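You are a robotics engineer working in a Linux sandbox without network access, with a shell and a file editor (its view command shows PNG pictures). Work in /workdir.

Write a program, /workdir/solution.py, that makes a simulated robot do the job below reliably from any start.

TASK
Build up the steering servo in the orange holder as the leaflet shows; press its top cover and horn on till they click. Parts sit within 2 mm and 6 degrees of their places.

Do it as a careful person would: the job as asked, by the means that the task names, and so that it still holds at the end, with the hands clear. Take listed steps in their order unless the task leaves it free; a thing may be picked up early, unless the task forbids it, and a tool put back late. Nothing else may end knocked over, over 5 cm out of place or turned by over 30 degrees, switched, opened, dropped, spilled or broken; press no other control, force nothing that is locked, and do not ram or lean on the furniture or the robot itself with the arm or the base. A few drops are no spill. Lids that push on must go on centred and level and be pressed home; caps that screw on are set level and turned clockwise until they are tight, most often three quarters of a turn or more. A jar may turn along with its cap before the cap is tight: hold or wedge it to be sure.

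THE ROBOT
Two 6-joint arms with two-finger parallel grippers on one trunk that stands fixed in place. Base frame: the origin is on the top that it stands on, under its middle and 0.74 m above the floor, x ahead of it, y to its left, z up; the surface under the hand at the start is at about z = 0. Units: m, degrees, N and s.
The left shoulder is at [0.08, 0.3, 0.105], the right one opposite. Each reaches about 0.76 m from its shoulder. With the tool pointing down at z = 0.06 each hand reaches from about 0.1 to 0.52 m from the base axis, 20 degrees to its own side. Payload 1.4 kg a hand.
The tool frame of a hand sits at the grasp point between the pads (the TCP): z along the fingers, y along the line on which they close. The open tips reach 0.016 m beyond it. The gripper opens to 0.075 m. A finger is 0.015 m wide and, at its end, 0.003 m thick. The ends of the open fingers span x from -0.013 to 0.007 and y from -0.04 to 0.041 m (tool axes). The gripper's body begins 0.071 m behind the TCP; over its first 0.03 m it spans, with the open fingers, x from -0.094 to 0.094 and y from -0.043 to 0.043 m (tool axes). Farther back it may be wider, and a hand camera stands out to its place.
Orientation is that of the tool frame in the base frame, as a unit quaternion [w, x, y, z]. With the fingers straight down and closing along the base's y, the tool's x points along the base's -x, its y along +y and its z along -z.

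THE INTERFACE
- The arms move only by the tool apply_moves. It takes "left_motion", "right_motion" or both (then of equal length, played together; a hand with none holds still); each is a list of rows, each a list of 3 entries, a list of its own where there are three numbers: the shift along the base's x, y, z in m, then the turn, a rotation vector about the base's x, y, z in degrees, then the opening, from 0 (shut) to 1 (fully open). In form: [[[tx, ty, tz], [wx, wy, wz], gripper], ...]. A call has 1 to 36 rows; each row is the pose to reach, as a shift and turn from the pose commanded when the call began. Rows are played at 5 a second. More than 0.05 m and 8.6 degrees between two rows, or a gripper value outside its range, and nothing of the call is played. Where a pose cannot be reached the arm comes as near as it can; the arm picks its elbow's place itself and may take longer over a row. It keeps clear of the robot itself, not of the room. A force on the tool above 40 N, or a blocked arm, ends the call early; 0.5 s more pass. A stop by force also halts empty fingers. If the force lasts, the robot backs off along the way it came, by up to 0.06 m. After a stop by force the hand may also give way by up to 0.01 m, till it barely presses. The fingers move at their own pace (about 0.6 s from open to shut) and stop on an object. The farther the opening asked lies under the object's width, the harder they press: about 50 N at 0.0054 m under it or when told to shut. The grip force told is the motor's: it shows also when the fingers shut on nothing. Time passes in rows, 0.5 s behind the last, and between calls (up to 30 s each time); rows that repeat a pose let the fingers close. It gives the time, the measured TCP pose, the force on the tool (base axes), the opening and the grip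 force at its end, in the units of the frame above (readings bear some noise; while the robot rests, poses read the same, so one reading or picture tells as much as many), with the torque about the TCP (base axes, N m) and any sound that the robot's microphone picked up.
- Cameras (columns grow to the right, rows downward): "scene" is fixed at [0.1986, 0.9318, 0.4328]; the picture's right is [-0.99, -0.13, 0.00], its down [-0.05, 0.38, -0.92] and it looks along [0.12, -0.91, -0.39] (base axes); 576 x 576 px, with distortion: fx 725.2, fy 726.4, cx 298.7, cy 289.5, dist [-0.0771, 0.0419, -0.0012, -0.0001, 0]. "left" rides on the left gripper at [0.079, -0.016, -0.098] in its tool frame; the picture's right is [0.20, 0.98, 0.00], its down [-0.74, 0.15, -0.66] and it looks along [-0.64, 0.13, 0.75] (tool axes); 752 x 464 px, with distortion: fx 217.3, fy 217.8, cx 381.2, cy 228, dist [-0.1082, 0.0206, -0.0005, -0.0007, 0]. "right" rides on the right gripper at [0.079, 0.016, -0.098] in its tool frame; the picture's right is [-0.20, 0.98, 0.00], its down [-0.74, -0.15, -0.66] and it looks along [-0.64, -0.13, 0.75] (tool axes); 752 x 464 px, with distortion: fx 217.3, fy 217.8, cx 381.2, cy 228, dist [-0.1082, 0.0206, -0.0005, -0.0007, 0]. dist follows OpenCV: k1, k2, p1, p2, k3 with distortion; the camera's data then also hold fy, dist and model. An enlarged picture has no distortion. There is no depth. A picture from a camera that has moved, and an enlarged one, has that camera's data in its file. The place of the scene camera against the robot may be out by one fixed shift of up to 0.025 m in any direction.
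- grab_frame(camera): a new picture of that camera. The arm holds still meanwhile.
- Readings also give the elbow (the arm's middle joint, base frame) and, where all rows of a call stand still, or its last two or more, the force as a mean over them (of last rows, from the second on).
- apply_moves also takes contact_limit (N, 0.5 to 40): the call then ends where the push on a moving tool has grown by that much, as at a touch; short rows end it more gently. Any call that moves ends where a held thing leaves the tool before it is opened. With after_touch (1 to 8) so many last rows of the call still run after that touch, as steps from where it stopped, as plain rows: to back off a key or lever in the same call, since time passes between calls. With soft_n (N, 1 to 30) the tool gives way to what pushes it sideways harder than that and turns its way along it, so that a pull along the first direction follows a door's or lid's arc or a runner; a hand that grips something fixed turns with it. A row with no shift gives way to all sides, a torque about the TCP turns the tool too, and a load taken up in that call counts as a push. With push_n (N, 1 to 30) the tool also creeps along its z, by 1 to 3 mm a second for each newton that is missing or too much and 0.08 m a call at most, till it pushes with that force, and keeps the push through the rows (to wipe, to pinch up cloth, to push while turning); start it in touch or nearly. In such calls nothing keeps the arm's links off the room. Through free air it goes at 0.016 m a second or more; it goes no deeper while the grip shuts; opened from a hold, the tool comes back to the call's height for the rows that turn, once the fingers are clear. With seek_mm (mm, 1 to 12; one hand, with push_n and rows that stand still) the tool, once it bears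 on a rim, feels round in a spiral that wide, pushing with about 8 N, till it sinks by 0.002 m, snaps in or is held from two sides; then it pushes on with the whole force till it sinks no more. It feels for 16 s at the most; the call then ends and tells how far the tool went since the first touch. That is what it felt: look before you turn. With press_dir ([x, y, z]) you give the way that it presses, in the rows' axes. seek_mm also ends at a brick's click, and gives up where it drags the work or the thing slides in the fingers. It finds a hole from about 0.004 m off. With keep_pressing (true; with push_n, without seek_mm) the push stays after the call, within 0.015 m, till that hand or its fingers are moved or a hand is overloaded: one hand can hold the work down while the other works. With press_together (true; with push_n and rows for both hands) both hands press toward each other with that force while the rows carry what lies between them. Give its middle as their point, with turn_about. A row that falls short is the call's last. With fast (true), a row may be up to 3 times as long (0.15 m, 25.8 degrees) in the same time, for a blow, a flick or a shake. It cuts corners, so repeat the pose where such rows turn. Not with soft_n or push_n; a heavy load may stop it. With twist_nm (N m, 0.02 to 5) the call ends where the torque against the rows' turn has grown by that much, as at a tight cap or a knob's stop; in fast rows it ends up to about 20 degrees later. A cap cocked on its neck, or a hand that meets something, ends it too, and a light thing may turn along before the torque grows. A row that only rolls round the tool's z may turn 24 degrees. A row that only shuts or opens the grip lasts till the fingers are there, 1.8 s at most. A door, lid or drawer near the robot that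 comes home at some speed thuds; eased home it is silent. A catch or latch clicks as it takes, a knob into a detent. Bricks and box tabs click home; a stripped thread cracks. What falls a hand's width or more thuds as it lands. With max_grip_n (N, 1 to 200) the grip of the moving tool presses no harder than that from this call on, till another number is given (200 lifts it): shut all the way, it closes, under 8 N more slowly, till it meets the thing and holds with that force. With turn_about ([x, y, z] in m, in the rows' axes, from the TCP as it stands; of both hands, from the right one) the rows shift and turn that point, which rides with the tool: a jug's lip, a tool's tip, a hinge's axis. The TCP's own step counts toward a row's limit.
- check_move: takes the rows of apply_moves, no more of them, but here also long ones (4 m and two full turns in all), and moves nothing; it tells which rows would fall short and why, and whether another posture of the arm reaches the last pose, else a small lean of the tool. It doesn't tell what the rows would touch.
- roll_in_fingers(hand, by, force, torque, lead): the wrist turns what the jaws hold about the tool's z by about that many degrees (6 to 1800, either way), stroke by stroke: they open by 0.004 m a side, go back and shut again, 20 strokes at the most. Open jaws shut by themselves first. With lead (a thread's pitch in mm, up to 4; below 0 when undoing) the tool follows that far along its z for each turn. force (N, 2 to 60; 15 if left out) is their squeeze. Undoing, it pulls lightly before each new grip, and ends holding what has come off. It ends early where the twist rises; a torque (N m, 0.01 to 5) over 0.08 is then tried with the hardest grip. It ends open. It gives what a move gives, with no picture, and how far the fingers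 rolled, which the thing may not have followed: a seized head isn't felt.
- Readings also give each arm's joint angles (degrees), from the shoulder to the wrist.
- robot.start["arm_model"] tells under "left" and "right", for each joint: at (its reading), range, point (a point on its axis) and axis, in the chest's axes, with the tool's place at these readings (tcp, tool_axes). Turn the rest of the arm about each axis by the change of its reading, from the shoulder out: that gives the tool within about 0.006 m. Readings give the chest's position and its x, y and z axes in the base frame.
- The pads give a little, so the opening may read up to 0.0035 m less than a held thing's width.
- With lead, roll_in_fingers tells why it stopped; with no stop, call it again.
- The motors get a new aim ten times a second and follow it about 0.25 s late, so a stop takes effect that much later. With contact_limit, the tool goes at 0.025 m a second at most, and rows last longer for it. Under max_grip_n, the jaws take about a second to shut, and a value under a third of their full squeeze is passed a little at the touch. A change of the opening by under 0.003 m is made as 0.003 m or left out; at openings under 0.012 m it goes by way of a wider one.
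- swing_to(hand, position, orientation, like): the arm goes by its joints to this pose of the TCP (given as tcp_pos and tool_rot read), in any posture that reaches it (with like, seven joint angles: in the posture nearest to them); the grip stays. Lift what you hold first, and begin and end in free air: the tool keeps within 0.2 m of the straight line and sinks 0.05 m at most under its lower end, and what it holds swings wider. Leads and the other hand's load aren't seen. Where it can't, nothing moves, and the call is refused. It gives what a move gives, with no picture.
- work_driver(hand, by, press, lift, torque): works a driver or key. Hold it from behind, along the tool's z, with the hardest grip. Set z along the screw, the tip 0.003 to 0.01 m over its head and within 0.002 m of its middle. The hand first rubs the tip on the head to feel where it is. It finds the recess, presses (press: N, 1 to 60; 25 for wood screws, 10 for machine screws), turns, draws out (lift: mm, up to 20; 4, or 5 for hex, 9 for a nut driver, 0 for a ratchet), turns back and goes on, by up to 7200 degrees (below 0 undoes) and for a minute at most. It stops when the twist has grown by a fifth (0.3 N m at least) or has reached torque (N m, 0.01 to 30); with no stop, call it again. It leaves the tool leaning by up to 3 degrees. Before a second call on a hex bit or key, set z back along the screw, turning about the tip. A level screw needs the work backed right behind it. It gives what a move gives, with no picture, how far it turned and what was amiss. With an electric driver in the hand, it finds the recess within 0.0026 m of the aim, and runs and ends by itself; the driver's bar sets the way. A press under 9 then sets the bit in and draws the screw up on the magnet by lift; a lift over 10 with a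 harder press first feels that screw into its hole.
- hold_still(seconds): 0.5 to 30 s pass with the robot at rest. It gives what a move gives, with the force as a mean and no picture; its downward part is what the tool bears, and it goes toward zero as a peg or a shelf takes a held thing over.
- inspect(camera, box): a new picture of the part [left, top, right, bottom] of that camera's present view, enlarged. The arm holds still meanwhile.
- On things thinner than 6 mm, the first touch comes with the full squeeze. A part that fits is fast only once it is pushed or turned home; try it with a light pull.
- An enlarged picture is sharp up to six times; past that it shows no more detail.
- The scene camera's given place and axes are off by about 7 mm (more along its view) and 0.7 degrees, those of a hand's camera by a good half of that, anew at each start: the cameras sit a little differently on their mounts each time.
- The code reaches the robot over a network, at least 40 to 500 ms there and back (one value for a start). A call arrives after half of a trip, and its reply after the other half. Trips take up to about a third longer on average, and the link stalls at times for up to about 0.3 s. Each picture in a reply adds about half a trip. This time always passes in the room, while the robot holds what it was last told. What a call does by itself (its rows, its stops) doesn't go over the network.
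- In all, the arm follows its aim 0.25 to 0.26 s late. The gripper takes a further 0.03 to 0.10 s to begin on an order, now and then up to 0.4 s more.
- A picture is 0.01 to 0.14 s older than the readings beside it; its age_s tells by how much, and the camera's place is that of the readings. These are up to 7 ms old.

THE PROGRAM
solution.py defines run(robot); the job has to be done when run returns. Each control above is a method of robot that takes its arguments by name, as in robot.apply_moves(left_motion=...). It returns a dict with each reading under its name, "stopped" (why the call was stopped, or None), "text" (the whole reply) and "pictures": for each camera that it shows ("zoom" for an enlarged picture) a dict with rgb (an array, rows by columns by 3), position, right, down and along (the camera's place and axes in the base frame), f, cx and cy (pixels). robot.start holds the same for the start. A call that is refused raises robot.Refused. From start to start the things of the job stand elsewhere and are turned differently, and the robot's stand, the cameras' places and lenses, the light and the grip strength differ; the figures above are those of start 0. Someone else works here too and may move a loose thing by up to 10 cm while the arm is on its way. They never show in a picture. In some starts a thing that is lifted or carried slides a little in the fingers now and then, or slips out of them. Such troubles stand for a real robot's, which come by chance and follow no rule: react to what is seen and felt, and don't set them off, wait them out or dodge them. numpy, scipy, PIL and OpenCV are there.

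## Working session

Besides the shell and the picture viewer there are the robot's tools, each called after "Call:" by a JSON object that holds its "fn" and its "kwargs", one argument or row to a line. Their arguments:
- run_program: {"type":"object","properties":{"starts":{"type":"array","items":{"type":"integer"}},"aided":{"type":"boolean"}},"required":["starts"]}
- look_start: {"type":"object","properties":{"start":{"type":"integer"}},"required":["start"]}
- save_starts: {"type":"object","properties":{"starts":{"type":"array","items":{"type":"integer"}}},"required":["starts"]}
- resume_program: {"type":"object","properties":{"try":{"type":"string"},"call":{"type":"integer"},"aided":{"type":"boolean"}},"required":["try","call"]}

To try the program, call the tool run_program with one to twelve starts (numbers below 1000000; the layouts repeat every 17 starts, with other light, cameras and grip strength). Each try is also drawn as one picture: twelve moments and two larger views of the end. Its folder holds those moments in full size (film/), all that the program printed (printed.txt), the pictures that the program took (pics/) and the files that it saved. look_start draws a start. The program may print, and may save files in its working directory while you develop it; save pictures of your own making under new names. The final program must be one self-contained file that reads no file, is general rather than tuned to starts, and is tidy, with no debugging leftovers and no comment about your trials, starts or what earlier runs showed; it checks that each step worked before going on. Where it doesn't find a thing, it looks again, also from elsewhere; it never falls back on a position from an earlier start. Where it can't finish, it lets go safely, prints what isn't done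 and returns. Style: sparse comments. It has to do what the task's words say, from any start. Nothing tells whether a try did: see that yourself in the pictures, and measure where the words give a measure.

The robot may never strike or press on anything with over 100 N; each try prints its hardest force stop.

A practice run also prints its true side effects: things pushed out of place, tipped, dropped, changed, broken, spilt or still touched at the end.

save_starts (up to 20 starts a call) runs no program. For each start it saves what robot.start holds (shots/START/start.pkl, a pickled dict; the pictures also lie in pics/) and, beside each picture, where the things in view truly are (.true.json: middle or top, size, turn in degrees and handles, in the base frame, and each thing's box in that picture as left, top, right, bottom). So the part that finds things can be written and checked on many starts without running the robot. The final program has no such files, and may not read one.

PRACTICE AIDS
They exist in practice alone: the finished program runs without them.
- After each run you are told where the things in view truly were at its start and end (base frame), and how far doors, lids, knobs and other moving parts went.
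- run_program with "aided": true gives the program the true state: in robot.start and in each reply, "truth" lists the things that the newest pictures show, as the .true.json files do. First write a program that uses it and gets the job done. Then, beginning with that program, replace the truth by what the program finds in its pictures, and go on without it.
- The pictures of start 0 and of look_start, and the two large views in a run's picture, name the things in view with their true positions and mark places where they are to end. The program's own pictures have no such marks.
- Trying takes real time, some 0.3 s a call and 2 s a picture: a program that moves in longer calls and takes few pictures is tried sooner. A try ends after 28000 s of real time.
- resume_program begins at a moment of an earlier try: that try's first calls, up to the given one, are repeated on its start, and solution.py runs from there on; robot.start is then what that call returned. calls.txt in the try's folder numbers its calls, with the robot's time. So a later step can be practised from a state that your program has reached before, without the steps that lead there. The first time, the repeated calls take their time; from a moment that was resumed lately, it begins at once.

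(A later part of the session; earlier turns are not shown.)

```bash
cd /workdir && sed -n 1,520p solution.py
```

```text
"""Builds the steering servo in the orange holder. Lengths are in mm, angles in degrees."""
import collections
import copy
import itertools

import cv2
import numpy as np
from numpy.linalg import inv, norm
from scipy.ndimage import gaussian_filter1d
from scipy.spatial import ConvexHull
from scipy.spatial.transform import Rotation


class Trouble(Exception):
    """A step did not work; it may be tried again."""


# ---------------------------------------------------------------- geometry

def frame(R=None, p=(0, 0, 0)):
    T = np.eye(4)
    if R is not None:
        T[:3, :3] = R
    T[:3, 3] = p
    return T


def rot(v):
    return cv2.Rodrigues(np.radians(np.asarray(v, float)))[0]


def rotvec(R):
    return Rotation.from_matrix(R).as_rotvec(degrees=True)


def flat(x, y, z=0, yaw=0):
    return frame(rot([0, 0, yaw]), (x, y, z))


def nudge(T, d):
    return T @ frame(rot(d[3:]), d[:3])


def twist(T):
    return np.r_[T[:3, 3], rotvec(T[:3, :3])]


def shifted(T, d):
    return frame(None, d) @ T


def raised(T, h):
    return shifted(T, (0, 0, h))


def carry(T, P):
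    return np.asarray(P, float) @ T[:3, :3].T + T[:3, 3]


def heading(T):
    return np.degrees(np.arctan2(T[1, 0] - T[0, 1], T[0, 0] + T[1, 1]))


def tilt(T):
    return np.degrees(np.arccos(np.clip(T[2, 2], -1, 1)))


def level(T, z):
    return flat(T[0, 3], T[1, 3], z, heading(T))


def wrap(a, period=360):
    return (a + period / 2) % period - period / 2


def ring(r, z, x=0, y=0, n=48):
    a = np.arange(n) * 2 * np.pi / n
    return np.c_[x + r * np.cos(a), y + r * np.sin(a), np.full(n, float(z))]


def drum(r, z0, z1, x=0, y=0):
    return np.r_[ring(r, z0, x, y), ring(r, z1, x, y)]


def teeth(n, r, z):
    a = (np.arange(n)[:, None] + [-0.02, 0.15, 0.43, 0.6]).ravel() * 2 * np.pi / n
    radii = np.tile([r - 0.6, r + 0.58, r + 0.58, r - 0.6], n)
    return np.c_[radii * np.cos(a), radii * np.sin(a), np.full(4 * n, float(z))]


def grid(xs, ys, zs):
    return np.array(list(itertools.product(xs, ys, zs)), float)


def rect(a, b, z, r=0.01, x=0):
    t = np.radians(np.linspace(0, 90, 5))
    return np.concatenate([
        np.c_[x + sx * (a - r) + r * np.cos(t + k * np.pi / 2), sy * (b - r) + r * np.sin(t + k * np.pi / 2), [z] * 5]
        for k, (sx, sy) in enumerate(((1, 1), (-1, 1), (-1, -1), (1, -1)))])


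def box(a, b, z0, z1, r=0.01, top=0.0, bottom=0.0, x=0):
    """A box with half sides a and b, rounded at its upright, top and bottom edges."""
    layers = []
    for z, bevel, inward in ((z0, bottom, 1), (z1, top, -1)):
        for u in np.radians([0, 22, 45, 68, 90] if bevel else [0]):
            inset = bevel * (1 - np.cos(u))
            layers.append(rect(a - inset, b - inset, z + inward * bevel * (1 - np.sin(u)), max(r - inset, 0.01), x))
    return np.concatenate(layers)


# ---------------------------------------------------------------- fitting outlines to pictures

class Shot:
    """A picture, split into brightness, red-green and green-blue."""

    def __init__(self, pic):
        self.rgb = pic['rgb']
        self.h, self.w = self.rgb.shape[:2]
        self.f = np.array([pic['f'], pic.get('fy', pic['f'])])
        self.c = np.array([pic['cx'], pic['cy']])
        self.dist = pic.get('dist')
        self.told = frame(np.array([pic['right'], pic['down'], pic['along']]).T, np.array(pic['position']) * 1e3)
        r, g, b = cv2.split(cv2.GaussianBlur(self.rgb.astype(np.float32), (0, 0), 0.7))
        s = r + g + b + 30
        self.ch = np.dstack([np.log(s), (r - g) / s, (g - b) / s])
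        self.hidden = []

    def shrunk(self, k):
        small = copy.copy(self)
        small.rgb = cv2.resize(self.rgb, None, fx=k, fy=k, interpolation=cv2.INTER_AREA)
        small.h, small.w = small.rgb.shape[:2]
        small.f, small.c, small.hidden = self.f * k, (self.c + 0.5) * k - 0.5, [poly * k for poly in self.hidden]
        small.ch = cv2.resize(self.ch, None, fx=k, fy=k, interpolation=cv2.INTER_AREA)
        return small

    def project(self, T, P):
        C = carry(T, P)
        x = C[..., :2] / np.maximum(C[..., 2:], 1.0)
        if self.dist is not None:
            k1, k2, p1, p2, _ = self.dist
            r2 = np.minimum((x * x).sum(-1, keepdims=True), 6)
            x = x * (1 + k1 * r2 + k2 * r2 * r2) + 2 * x[..., :1] * x[..., 1:] * [p1, p2] + (r2 + 2 * x * x) * [p2, p1]
        return x * self.f + self.c

    def ground(self, camera, uv, z):
        """Where the rays through these pixels meet the level z."""
        x = (np.reshape(uv, (-1, 2)) - self.c) / self.f
        if self.dist is not None:
            seen = x.copy()
            for _ in range(12):
                r2 = np.minimum((x * x).sum(-1, keepdims=True), 6)
                x = seen / (1 + self.dist[0] * r2 + self.dist[1] * r2 * r2)
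        d = np.c_[x, np.ones(len(x))] @ camera[:3, :3].T
        return camera[:3, 3] + d * (z - camera[2, 3]) / np.minimum(d[:, 2:], -1e-3)

    def hull(self, T, P):
        uv = self.project(T, P)
        i = cv2.convexHull(np.clip(uv, -2e4, 2e4).astype(np.float32), returnPoints=False).ravel()
        return i, uv[i]

    def shows(self, uv, hidden=None, margin=3):
        ok = (uv > 4).all(1) & (uv < [self.w - 5, self.h - 5]).all(1)
        for poly in self.hidden if hidden is None else hidden:
            e = np.roll(poly, -1, 0) - poly
            n = np.c_[e[:, 1], -e[:, 0]] / (norm(e, axis=1)[:, None] + 1e-9)
            ok &= (uv @ n.T - (n * poly).sum(1)).max(1) > margin
        return ok

    def colours(self):
        """Maps of the plain colours, judged against the green mat; 0.5 where the view is blocked."""
        rgb = cv2.GaussianBlur(self.rgb.astype(np.float32), (0, 0), 0.8) + 1
        r, g, b = cv2.split(rgb)
        green = (g > 1.12 * r) & (g > b) & (g > 25)
        mat = np.median(rgb[green] if green.mean() > 0.02 else rgb.reshape(-1, 3), 0)
        h, s, v = cv2.split(cv2.cvtColor(rgb * np.float32([0.77, 1, 0.84] / mat), cv2.COLOR_RGB2HSV))
        mat = (h > 95) & (h < 175) & (s > 0.1) & (s < 0.42)
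        vivid = s > cv2.medianBlur(np.uint8(255 * s), 21) / 255 + 0.1
        maps = dict(mat=mat, other=~mat | vivid, pale=~mat & (s < 0.22) & (v > 1.3), grey=~mat & (s < 0.3) & (v > 0.6),
                    dark=~mat & (v < 0.7) & (s < 0.45), red=((h < 14) | (h > 340)) & (s > 0.45),
                    orange=(h > 14) & (h < 34) & (s > 0.55), brass=(h > 34) & (h < 60) & (s > 0.5),
                    green=(h > 110) & (h < 165) & (s > 0.42), blue=(h > 195) & (h < 245) & (s > 0.45))
        blocked = np.ones((self.h, self.w), np.uint8)
        blocked[1:-1, 1:-1] = 0
        for poly in self.hidden:
            cv2.fillConvexPoly(blocked, np.int32(np.clip(poly, -2e4, 2e4)), 1)
        return {name: np.where(blocked, 0.5, m).astype(np.float32) for name, m in maps.items()}


def sample(image, uv):
    g = np.float32(uv).reshape(len(uv), -1, 2)
    v = cv2.remap(image, g[..., 0], g[..., 1], cv2.INTER_LINEAR, borderMode=cv2.BORDER_REPLICATE)
    return v.reshape(uv.shape[:-1] + image.shape[2:])


class Piece:
    """A convex solid, a mark on the top (face 1) or underside (face -1), or a toothed loop. A model lists them from the top down.

    cue weighs the picture's channels so that their sum is higher inside the outline than outside.
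    The sides of a glossy box lose their colour when they are seen nearly edge on.
    """

    def __init__(self, P, cue=None, name='', either=False, face=0, loop=False, glossy=False, weight=1.0, above=-1e3):
        self.P, self.cue, self.name, self.above = np.asarray(P, float), cue, name, above
        self.either, self.face, self.loop, self.glossy, self.weight = either, face, loop, glossy, weight

    def but(self, **changes):
        other = copy.copy(self)
        vars(other).update(changes)
        return other


def middle(model):
    return np.mean([piece.P.mean(0) for piece in model if piece.cue], 0)


def outline(shot, T, model, step=5):
    """Points and outward normals along the visible outlines of a model."""
    hidden, edges, eye = list(shot.hidden), [], inv(T)[:3, 3]
    for piece in model if eye[2] > 0 else model[::-1]:
        i, cover = shot.hull(T, piece.P)
        if len(i) < 3 or piece.face and piece.face * (eye[2] - piece.P[0, 2]) < 0.15 * norm(eye):
            continue
        if piece.cue is not None:
            P = piece.P if piece.loop else piece.P[i]
            poly = shot.project(T, P)
            e = np.roll(poly, -1, 0) - poly
            length = norm(e, axis=1)
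            run = np.r_[0, np.cumsum(length)]
            if piece.loop:
                s = run[:-1] + length / 2
            else:
                n = int(np.clip(run[-1] / step, 12, 500))
                s = (np.arange(n) + 0.5) * run[-1] / n
            j = np.searchsorted(run, s) - 1
            t = ((s - run[j]) / length[j])[:, None]
            X = P[j] * (1 - t) + np.roll(P, -1, 0)[j] * t
            uv, N = shot.project(T, X), np.c_[e[j, 1], -e[j, 0]] / length[j, None]
            ok = shot.shows(uv, hidden) & (X[:, 2] > piece.above)
            if piece.glossy:
                slant = (eye - X) * np.sign(X) / norm(eye - X, axis=1)[:, None]
                ok &= ~((np.abs(X) > piece.P.max(0) - 1.2) & (slant > 0.005) & (slant < 0.2))[:, :2].any(1)
            if ok.any():
                edges.append(dict(piece=piece, X=X[ok], uv=uv[ok], N=N[ok]))
        if not piece.face:
            hidden.append(cover)
    return edges


def seek_edges(shot, T, model, reach):
    edges = outline(shot, T, model)
    across, off = np.arange(-reach - 3, reach + 4), np.arange(-reach, reach + 1)
    for edge in edges:
        piece, N = edge['piece'], edge['N']
        along = np.arange(-1, 2) if piece.loop else np.arange(-2, 3)
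        grid = (edge['uv'][:, None, None] + (N[:, ::-1] * [-1, 1])[:, None, None] * along[:, None, None]
                + N[:, None, None] * across[:, None])
        profile = sample(shot.ch, grid).mean(1) @ np.float32(piece.cue)
        d = -gaussian_filter1d(profile, 1.0, axis=1, order=1)[:, 2:-2]
        d = np.abs(d) if piece.either else d
        mid = d[:, 1:-1]
        peak = (mid >= d[:, :-2]) & (mid > d[:, 2:]) & (mid > 0)
        score = np.sqrt(mid * peak) * np.exp(-0.5 * (off / (0.8 * reach)) ** 2)
        j, rows = score.argmax(1), np.arange(len(d))
        a, b, c = d[rows, j], d[rows, j + 1], d[rows, j + 2]
        edge['off'] = off[j] + np.clip(0.5 * (a - c) / np.minimum(a - 2 * b + c, -1e-9), -0.5, 0.5)
        edge['w'] = np.clip((b - 0.008) / 0.03, 0, 1) * peak[rows, j] * piece.weight
    return edges


class Fit:
    """The pose T of a model before the camera, pulled onto the picture's edges."""

    def __init__(self, shot, T, model, sigma, reaches=(12, 8, 5, 3, 2), prior=None):
        prior = T if prior is None else prior
        stiff = np.array(sigma, float) ** -2
        self.shot, self.T, self.quality, self.count, self.merit, self.share = shot, T, 0.0, 0, 0.0, {}
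        for reach in reaches:
            edges = seek_edges(shot, T, model, reach)
            if not edges:
                return
            X, N, uv, off, strength = (np.concatenate([e[k] for e in edges]) for k in ('X', 'N', 'uv', 'off', 'w'))
            J = np.array([((shot.project(nudge(T, d), X) - uv) * N).sum(1) for d in np.eye(6) * 0.01]).T / 0.01
            drift, x = twist(inv(prior) @ T), np.zeros(6)
            for c in np.geomspace(reach, max(reach / 4, 0.7), 6):
                w = strength / (1 + ((off - J @ x) / c) ** 2) ** 2 / (2 * c) ** 2
                H = J.T @ (J * w[:, None]) + np.diag(stiff)
                x = np.linalg.solve(H, J.T @ (w * off) - drift * stiff)
            T = nudge(T, x)
        good = (np.abs(off - J @ x) < 1.2) & (strength > 0.1)
        names = np.array([e['piece'].name for e in edges for _ in e['X']])
        weights = np.array([e['piece'].weight for e in edges for _ in e['X']])
        self.T, self.cov, self.quality, self.count = T, inv(H), np.average(good, weights=weights), good.sum()
        self.merit = good @ weights * self.quality
        self.share = {name: good[names == name].mean() for name in set(names.tolist())}


def slide(shot, poses, model, reach, steps=14):
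    """Each pose shifted across the picture, by up to reach pixels, to where it fits best, with its score."""
    k = max(1.0, reach / steps)
    blurred = cv2.GaussianBlur(shot.ch, (0, 0), 0.7 * k)
    gx, gy = (cv2.Sobel(blurred, cv2.CV_32F, *a) * k / 8 for a in ((1, 0), (0, 1)))
    s = np.arange(-reach, reach + 0.1, k)
    shifts = np.stack(np.meshgrid(s, s), -1).reshape(-1, 2)
    slopes = {p.cue: np.dstack([gx @ np.float32(p.cue), gy @ np.float32(p.cue)]) for p in model if p.cue}
    slid = []
    for T in poses:
        total, n = np.zeros(len(shifts)), 15.0
        for edge in outline(shot, T, model, 4 * k):
            piece, N = edge['piece'], np.float32(edge['N'])
            g = sample(slopes[piece.cue], np.float32(edge['uv'])[:, None] + np.float32(shifts))
            d = -g[..., 0] * N[:, :1] - g[..., 1] * N[:, 1:]
            d = (np.abs(d) if piece.either else d) - 0.5 * np.abs(g[..., 0] * N[:, 1:] - g[..., 1] * N[:, :1])
            total += np.tanh(np.maximum(d, 0) / 0.05).sum(0) * piece.weight
            n += len(N) * piece.weight
        j = total.argmax()
        depth = carry(T, middle(model))[2]
        slid.append((total[j] / n, shifted(T, np.r_[shifts[j] / shot.f * depth, 0])))
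    return slid


def foremost(slid, n):
    return [T for _, T in sorted(slid, key=lambda s: -s[0])[:n]]


def match(shot, poses, model, reach, turns=(0,), slant=1.0):
    """The best fit of a model within reach of one of the poses, turned by one of these angles and tipped by about slant."""
    if reach >= 10 and any(piece.loop for piece in model):
        toothless = [p.but(P=p.P * [0.97, 0.97, 1], loop=False) if p.loop else p for p in model]
        T = match(shot, poses, toothless, reach, (0,), slant).T
        poses, reach = [shifted(T, carry(T, middle(model)) * d) for d in (0, -0.025, 0.025, -0.05, 0.05)], 3
    ray = carry(poses[0], middle(model))
    depths = (0, -0.04, 0.04, -0.08, 0.08)[:1 if reach < 10 else 3 if slant < 2 else 5]
    tries = [shifted(T, ray * d) @ flat(0, 0, 0, a) for T in poses for a in turns for d in depths]
    pixels = reach * shot.f[0] / ray[2]
    first = int(np.clip(pixels / 7, 3, 12))
    sigma = (reach, reach, reach, slant, slant, 6)
    fits = [Fit(shot, T, model, sigma, sorted({first, (first + 3) // 2, 3}, reverse=True) + [2, 2])
            for T in foremost(slide(shot, tries, model, pixels), 4 if len(poses) == 1 else 8)]
    return max(fits, key=lambda f: f.count * f.quality)


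# ---------------------------------------------------------------- the arms

DOWN = np.diag([-1.0, 1.0, -1.0])
TIP = 16.0
FULL_GAP = 75.0
WRIST_TO_TCP = np.array([44.0, 0.0, 166.3])
SHOULDER, UPPER_ARM, FOREARM, WRIST = np.array([20.0, 105.0]), 264.0, np.array([245.0, 60.0]), 74.0
JOINT_LOW = np.array([-145, -88, 2, -88, -88, -118])
JOINT_HIGH = np.array([145, 118, 175, 88, 88, 118])
FINGER_CUE = (-0.5, 3, -2)


def hand(p, yaw, lean=0):
    """A tool pose; the camera looks toward yaw, and lean swings the fingertips that way."""
    return frame(rot([0, 0, yaw]) @ rot([0, -lean, 0]) @ DOWN, p)


def finger_solids(gap):
    """Generous bounds of both fingers in the tool frame."""
    low = [(7.5, 0, 16.6), (7.5, 3.4, 16.6), (-3.5, 0, 16.6), (-3.5, 3.4, 16.6)]
    mid = [(7.5, 0, 0), (7.5, 6.5, 0), (-23, 0, 0), (-23, 6.5, 0)]
    high = [(7.5, 0, -40), (7.5, 32, -40), (-75, 0, -40), (-75, 20, -40)]
    return [(np.array(a + b) + [0, gap / 2, 0]) * [1, s, 1] for s in (-1, 1) for a, b in ((low, mid), (mid, high))]


def fingertips(gap):
    tip = np.array([(7, 0.06, 15.7), (7, 2.0, 16.35), (7, 3, 15.5), (-3.3, 0.06, 15.7), (7, 0, 0), (7, 5.77, 0), (-19, 0, 0)])
    rest = Piece([(7, y, z) for y in (-60, 60) for z in (1, -30)])
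    return [Piece((tip + [0, gap / 2, 0]) * [1, s, 1], FINGER_CUE, f'tip{s}') for s in (1, -1)] + [rest]


class Arm:
    """One arm. Its true pose is the read one corrected by joint offsets that are learnt from pictures."""

    SPREAD = np.array([1.5, 2, 2.5, 3, 3, 2, 12, 12, 8, 1.2, 1.2, 1.0, 0.4, 0.4, 0.3])

    def __init__(self, robot, side):
        self.robot, self.side = robot, side
        start = robot.start
        self.base = np.array(start['arm_model'][side]['point'][0][:2]) * 1e3 + np.array(start['chest position'][:2]) * 1e3
        self.error, self.cov = np.zeros(15), np.diag(self.SPREAD ** 2)
        self.take(start)
        self.aim, self.seen_at, self.grip = self.read, self.read, self.gap
        self.wide = Shot(start['pictures'][side])
        self.mount = inv(self.read) @ self.wide.told
        self.calibrated = self.oriented = self.prepared = self.clicked = False
        self.load = None

    def call(self, control, **arguments):
        try:
            reply = getattr(self.robot, control)(**arguments)
        except self.robot.Refused as refusal:
            raise Trouble(f'{control} was refused: {refusal}') from None
        self.clicked |= any(word in str(reply.get('heard')) for word in ('snap', 'click'))
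        return reply

    def take(self, reply):
        w, x, y, z = reply[self.side + '_tool_rot']
        self.read = frame(Rotation.from_quat([x, y, z, w]).as_matrix(), np.array(reply[self.side + '_tcp_pos']) * 1e3)
        self.gap = reply[self.side + '_opening'] * 1e3
        self.force = np.array(reply.get(self.side + '_mean force', reply[self.side + '_contact_force']))

    def joints(self, T):
        """Base azimuth, shoulder, elbow, wrist pitch, wrist swing and roll for a pose."""
        W = T[:3, 3] - T[:3, :3] @ WRIST_TO_TCP - [*self.base, 0]
        azimuth = np.degrees(np.arctan2(W[1], W[0]))
        M = rot([0, 0, -azimuth]) @ T[:3, :3] @ DOWN
        pitch, swing, roll = np.arctan2(M[0, 2], M[2, 2]), -np.arcsin(np.clip(M[1, 2], -1, 1)), np.arctan2(M[1, 0], M[1, 1])
        d = np.array([norm(W[:2]), W[2]]) + WRIST * np.array([np.sin(pitch), np.cos(pitch)]) - SHOULDER
        a, b = UPPER_ARM, norm(FOREARM)
        bend = np.arccos(np.clip((d @ d - a * a - b * b) / (2 * a * b), -1, 1))
        shoulder = np.arctan2(d[0], d[1]) - np.arctan2(b * np.sin(bend), a + b * np.cos(bend))
        elbow = bend + np.arctan2(FOREARM[1], FOREARM[0])
        return np.r_[azimuth, np.degrees([shoulder, elbow, np.pi + pitch - shoulder - elbow, swing, roll])]

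    def links(self, q):
        """The frames of the elbow, the wrist and the tool at these joint angles."""
        shoulder = flat(*self.base, 0, q[0]) @ frame(rot([0, q[1], 0]), (SHOULDER[0], 0, SHOULDER[1]))
        elbow = shoulder @ frame(rot([0, q[2] - 90, 0]), (0, 0, UPPER_ARM))
        wrist = elbow @ frame(rot([0, q[3] - 90, 0]), (FOREARM[0], 0, FOREARM[1]))
        R = rot([q[4], 0, 0]) @ rot([0, 0, q[5]]) @ DOWN
        return elbow, wrist, wrist @ frame(R, R @ WRIST_TO_TCP - [0, 0, WRIST])

    def true(self, q, error=None):
        e = self.error if error is None else error
        T = self.links(q + e[:6])[2]
        return frame(rot(e[12:]) @ T[:3, :3], T[:3, 3] + e[6:9] + e[9:12])

    def solve(self, T):
        """The joint readings at which the tool truly has this pose."""
        e = self.error
        return self.joints(frame(rot(-e[12:]) @ T[:3, :3], T[:3, 3] - e[6:9] - e[9:12])) - e[:6]

    def slack(self, T):
        """How far the joints are from their ends at this pose; below zero it is out of reach."""
        q = self.solve(T)
        return min((q - JOINT_LOW).min(), (JOINT_HIGH - q).min(), (q[2] + self.error[2] - 22) / 2)

    @property
    def pose(self):
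        return self.true(self.joints(self.read))

    @property
    def camera(self):
        return self.pose @ self.mount

    @property
    def lag(self):
        """How far the hand stays above its aim; it presses with about 0.7 N for each mm."""
        return self.read[2, 3] - self.aim[2, 3]

    @property
    def dropped(self):
        """Whether the fingers have shut where the load should be."""
        return self.load is not None and self.gap < self.load.width - self.load.give - 4

    def sees(self, T, P):
        """The share of these points that is in the picture at this pose of the hand; none if any is behind the camera."""
        x, y, z = carry(inv(T @ self.mount), P).T
        return np.mean(z > np.maximum(np.abs(x) / 1.8, np.abs(y) / 1.1)) * (z.min() > 20)

    def correct(self, fit, size, place, doubt):
        """Learns the arm's error from a thing seen near place, and returns the thing's best pose."""
        moved = twist(inv(self.seen_at) @ self.read)
        keep = np.r_[np.ones(9), np.full(6, np.exp(-norm(moved[:3]) / 120 - norm(moved[3:]) / 50))]
        self.seen_at, self.error = self.read, self.error * keep
        play = np.r_[np.zeros(9), 0.6, 0.6, 0.4, 0.08, 0.08, 0.1]
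        self.cov = self.cov * np.outer(keep, keep) + np.diag(self.SPREAD ** 2 * (1 - keep ** 2) + play ** 2)
        q, V = self.joints(self.read), np.diag(np.array(doubt, float) ** 2)
        ray = np.r_[fit.T[:3, 3] @ fit.T[:3, :3], 0, 0, 0]
        noise = 4 * fit.cov + np.outer(ray, ray) * (0.1 / size) ** 2 + np.diag([0.03] * 3 + [12 / size] * 3) ** 2

        def miss(e):
            return twist(inv(place) @ self.true(q, e) @ self.mount @ fit.T)

        e = self.error
        for _ in range(3):
            y = miss(e)
            H = np.array([miss(e + d) - y for d in np.eye(15) * 0.01]).T / 0.01
            S = inv(H @ self.cov @ H.T + V + noise)
            pull = S @ (y + H @ (self.error - e))
            e = self.error - self.cov @ H.T @ pull
        self.error, self.cov = e, self.cov - self.cov @ H.T @ S @ H @ self.cov
        return nudge(place, V @ pull)

    def play(self, poses, rest=1, **options):
        """Sends poses, as the motors would read them, as rows."""
        for k in range(0, len(poses), 30):
            part = poses[k:k + 30]
            rows = [[list((T[:3, 3] - self.aim[:3, 3]) / 1e3), list(rotvec(T[:3, :3] @ self.aim[:3, :3].T)),
                     float(np.clip(self.grip / FULL_GAP, 0, 1))] for T in part]
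            rows += rows[-1:] * (rest if k + 30 >= len(poses) else 0)
            reply = self.call('apply_moves', **{self.side + '_motion': rows}, **options)
            self.take(reply)
            hitch = reply['stopped'] or 'out of reach' in reply['text'] and f'the {self.side} arm cannot get there'
            self.aim = self.read if hitch else part[-1]
            if self.dropped:
                raise Trouble(f'the {self.load.name} slipped out of the fingers')
            if hitch:
                raise Trouble(hitch)

    def follow(self, way, pace=30.0, **options):
        """Goes through these joint readings in even rows."""
        poses, last = [], self.joints(self.aim)
        for q in way:
            ends = [self.links(last + (q - last) * t)[2] for t in np.linspace(0, 1, 5)]
            steps = np.array([twist(inv(a) @ b) for a, b in zip(ends, ends[1:])])
            n = int(4 * max(norm(steps[:, :3], axis=1).max() / pace, norm(steps[:, 3:], axis=1).max() / 7)) + 1
            poses += [self.links(last + (q - last) * (i + 1) / n)[2] for i in range(n)]
            last = q
        self.play(poses, **options)

    def line(self, T, pace=10.0, **options):
        """Aims straight at a true pose."""
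        A = self.true(self.joints(self.aim))
        d, w = T[:3, 3] - A[:3, 3], rotvec(T[:3, :3] @ A[:3, :3].T)
        n = int(max(norm(d) / pace, norm(w) / 6)) + 1
        way = [frame(rot(w * t) @ A[:3, :3], A[:3, 3] + d * t) for t in np.arange(1, n + 1) / n]
```

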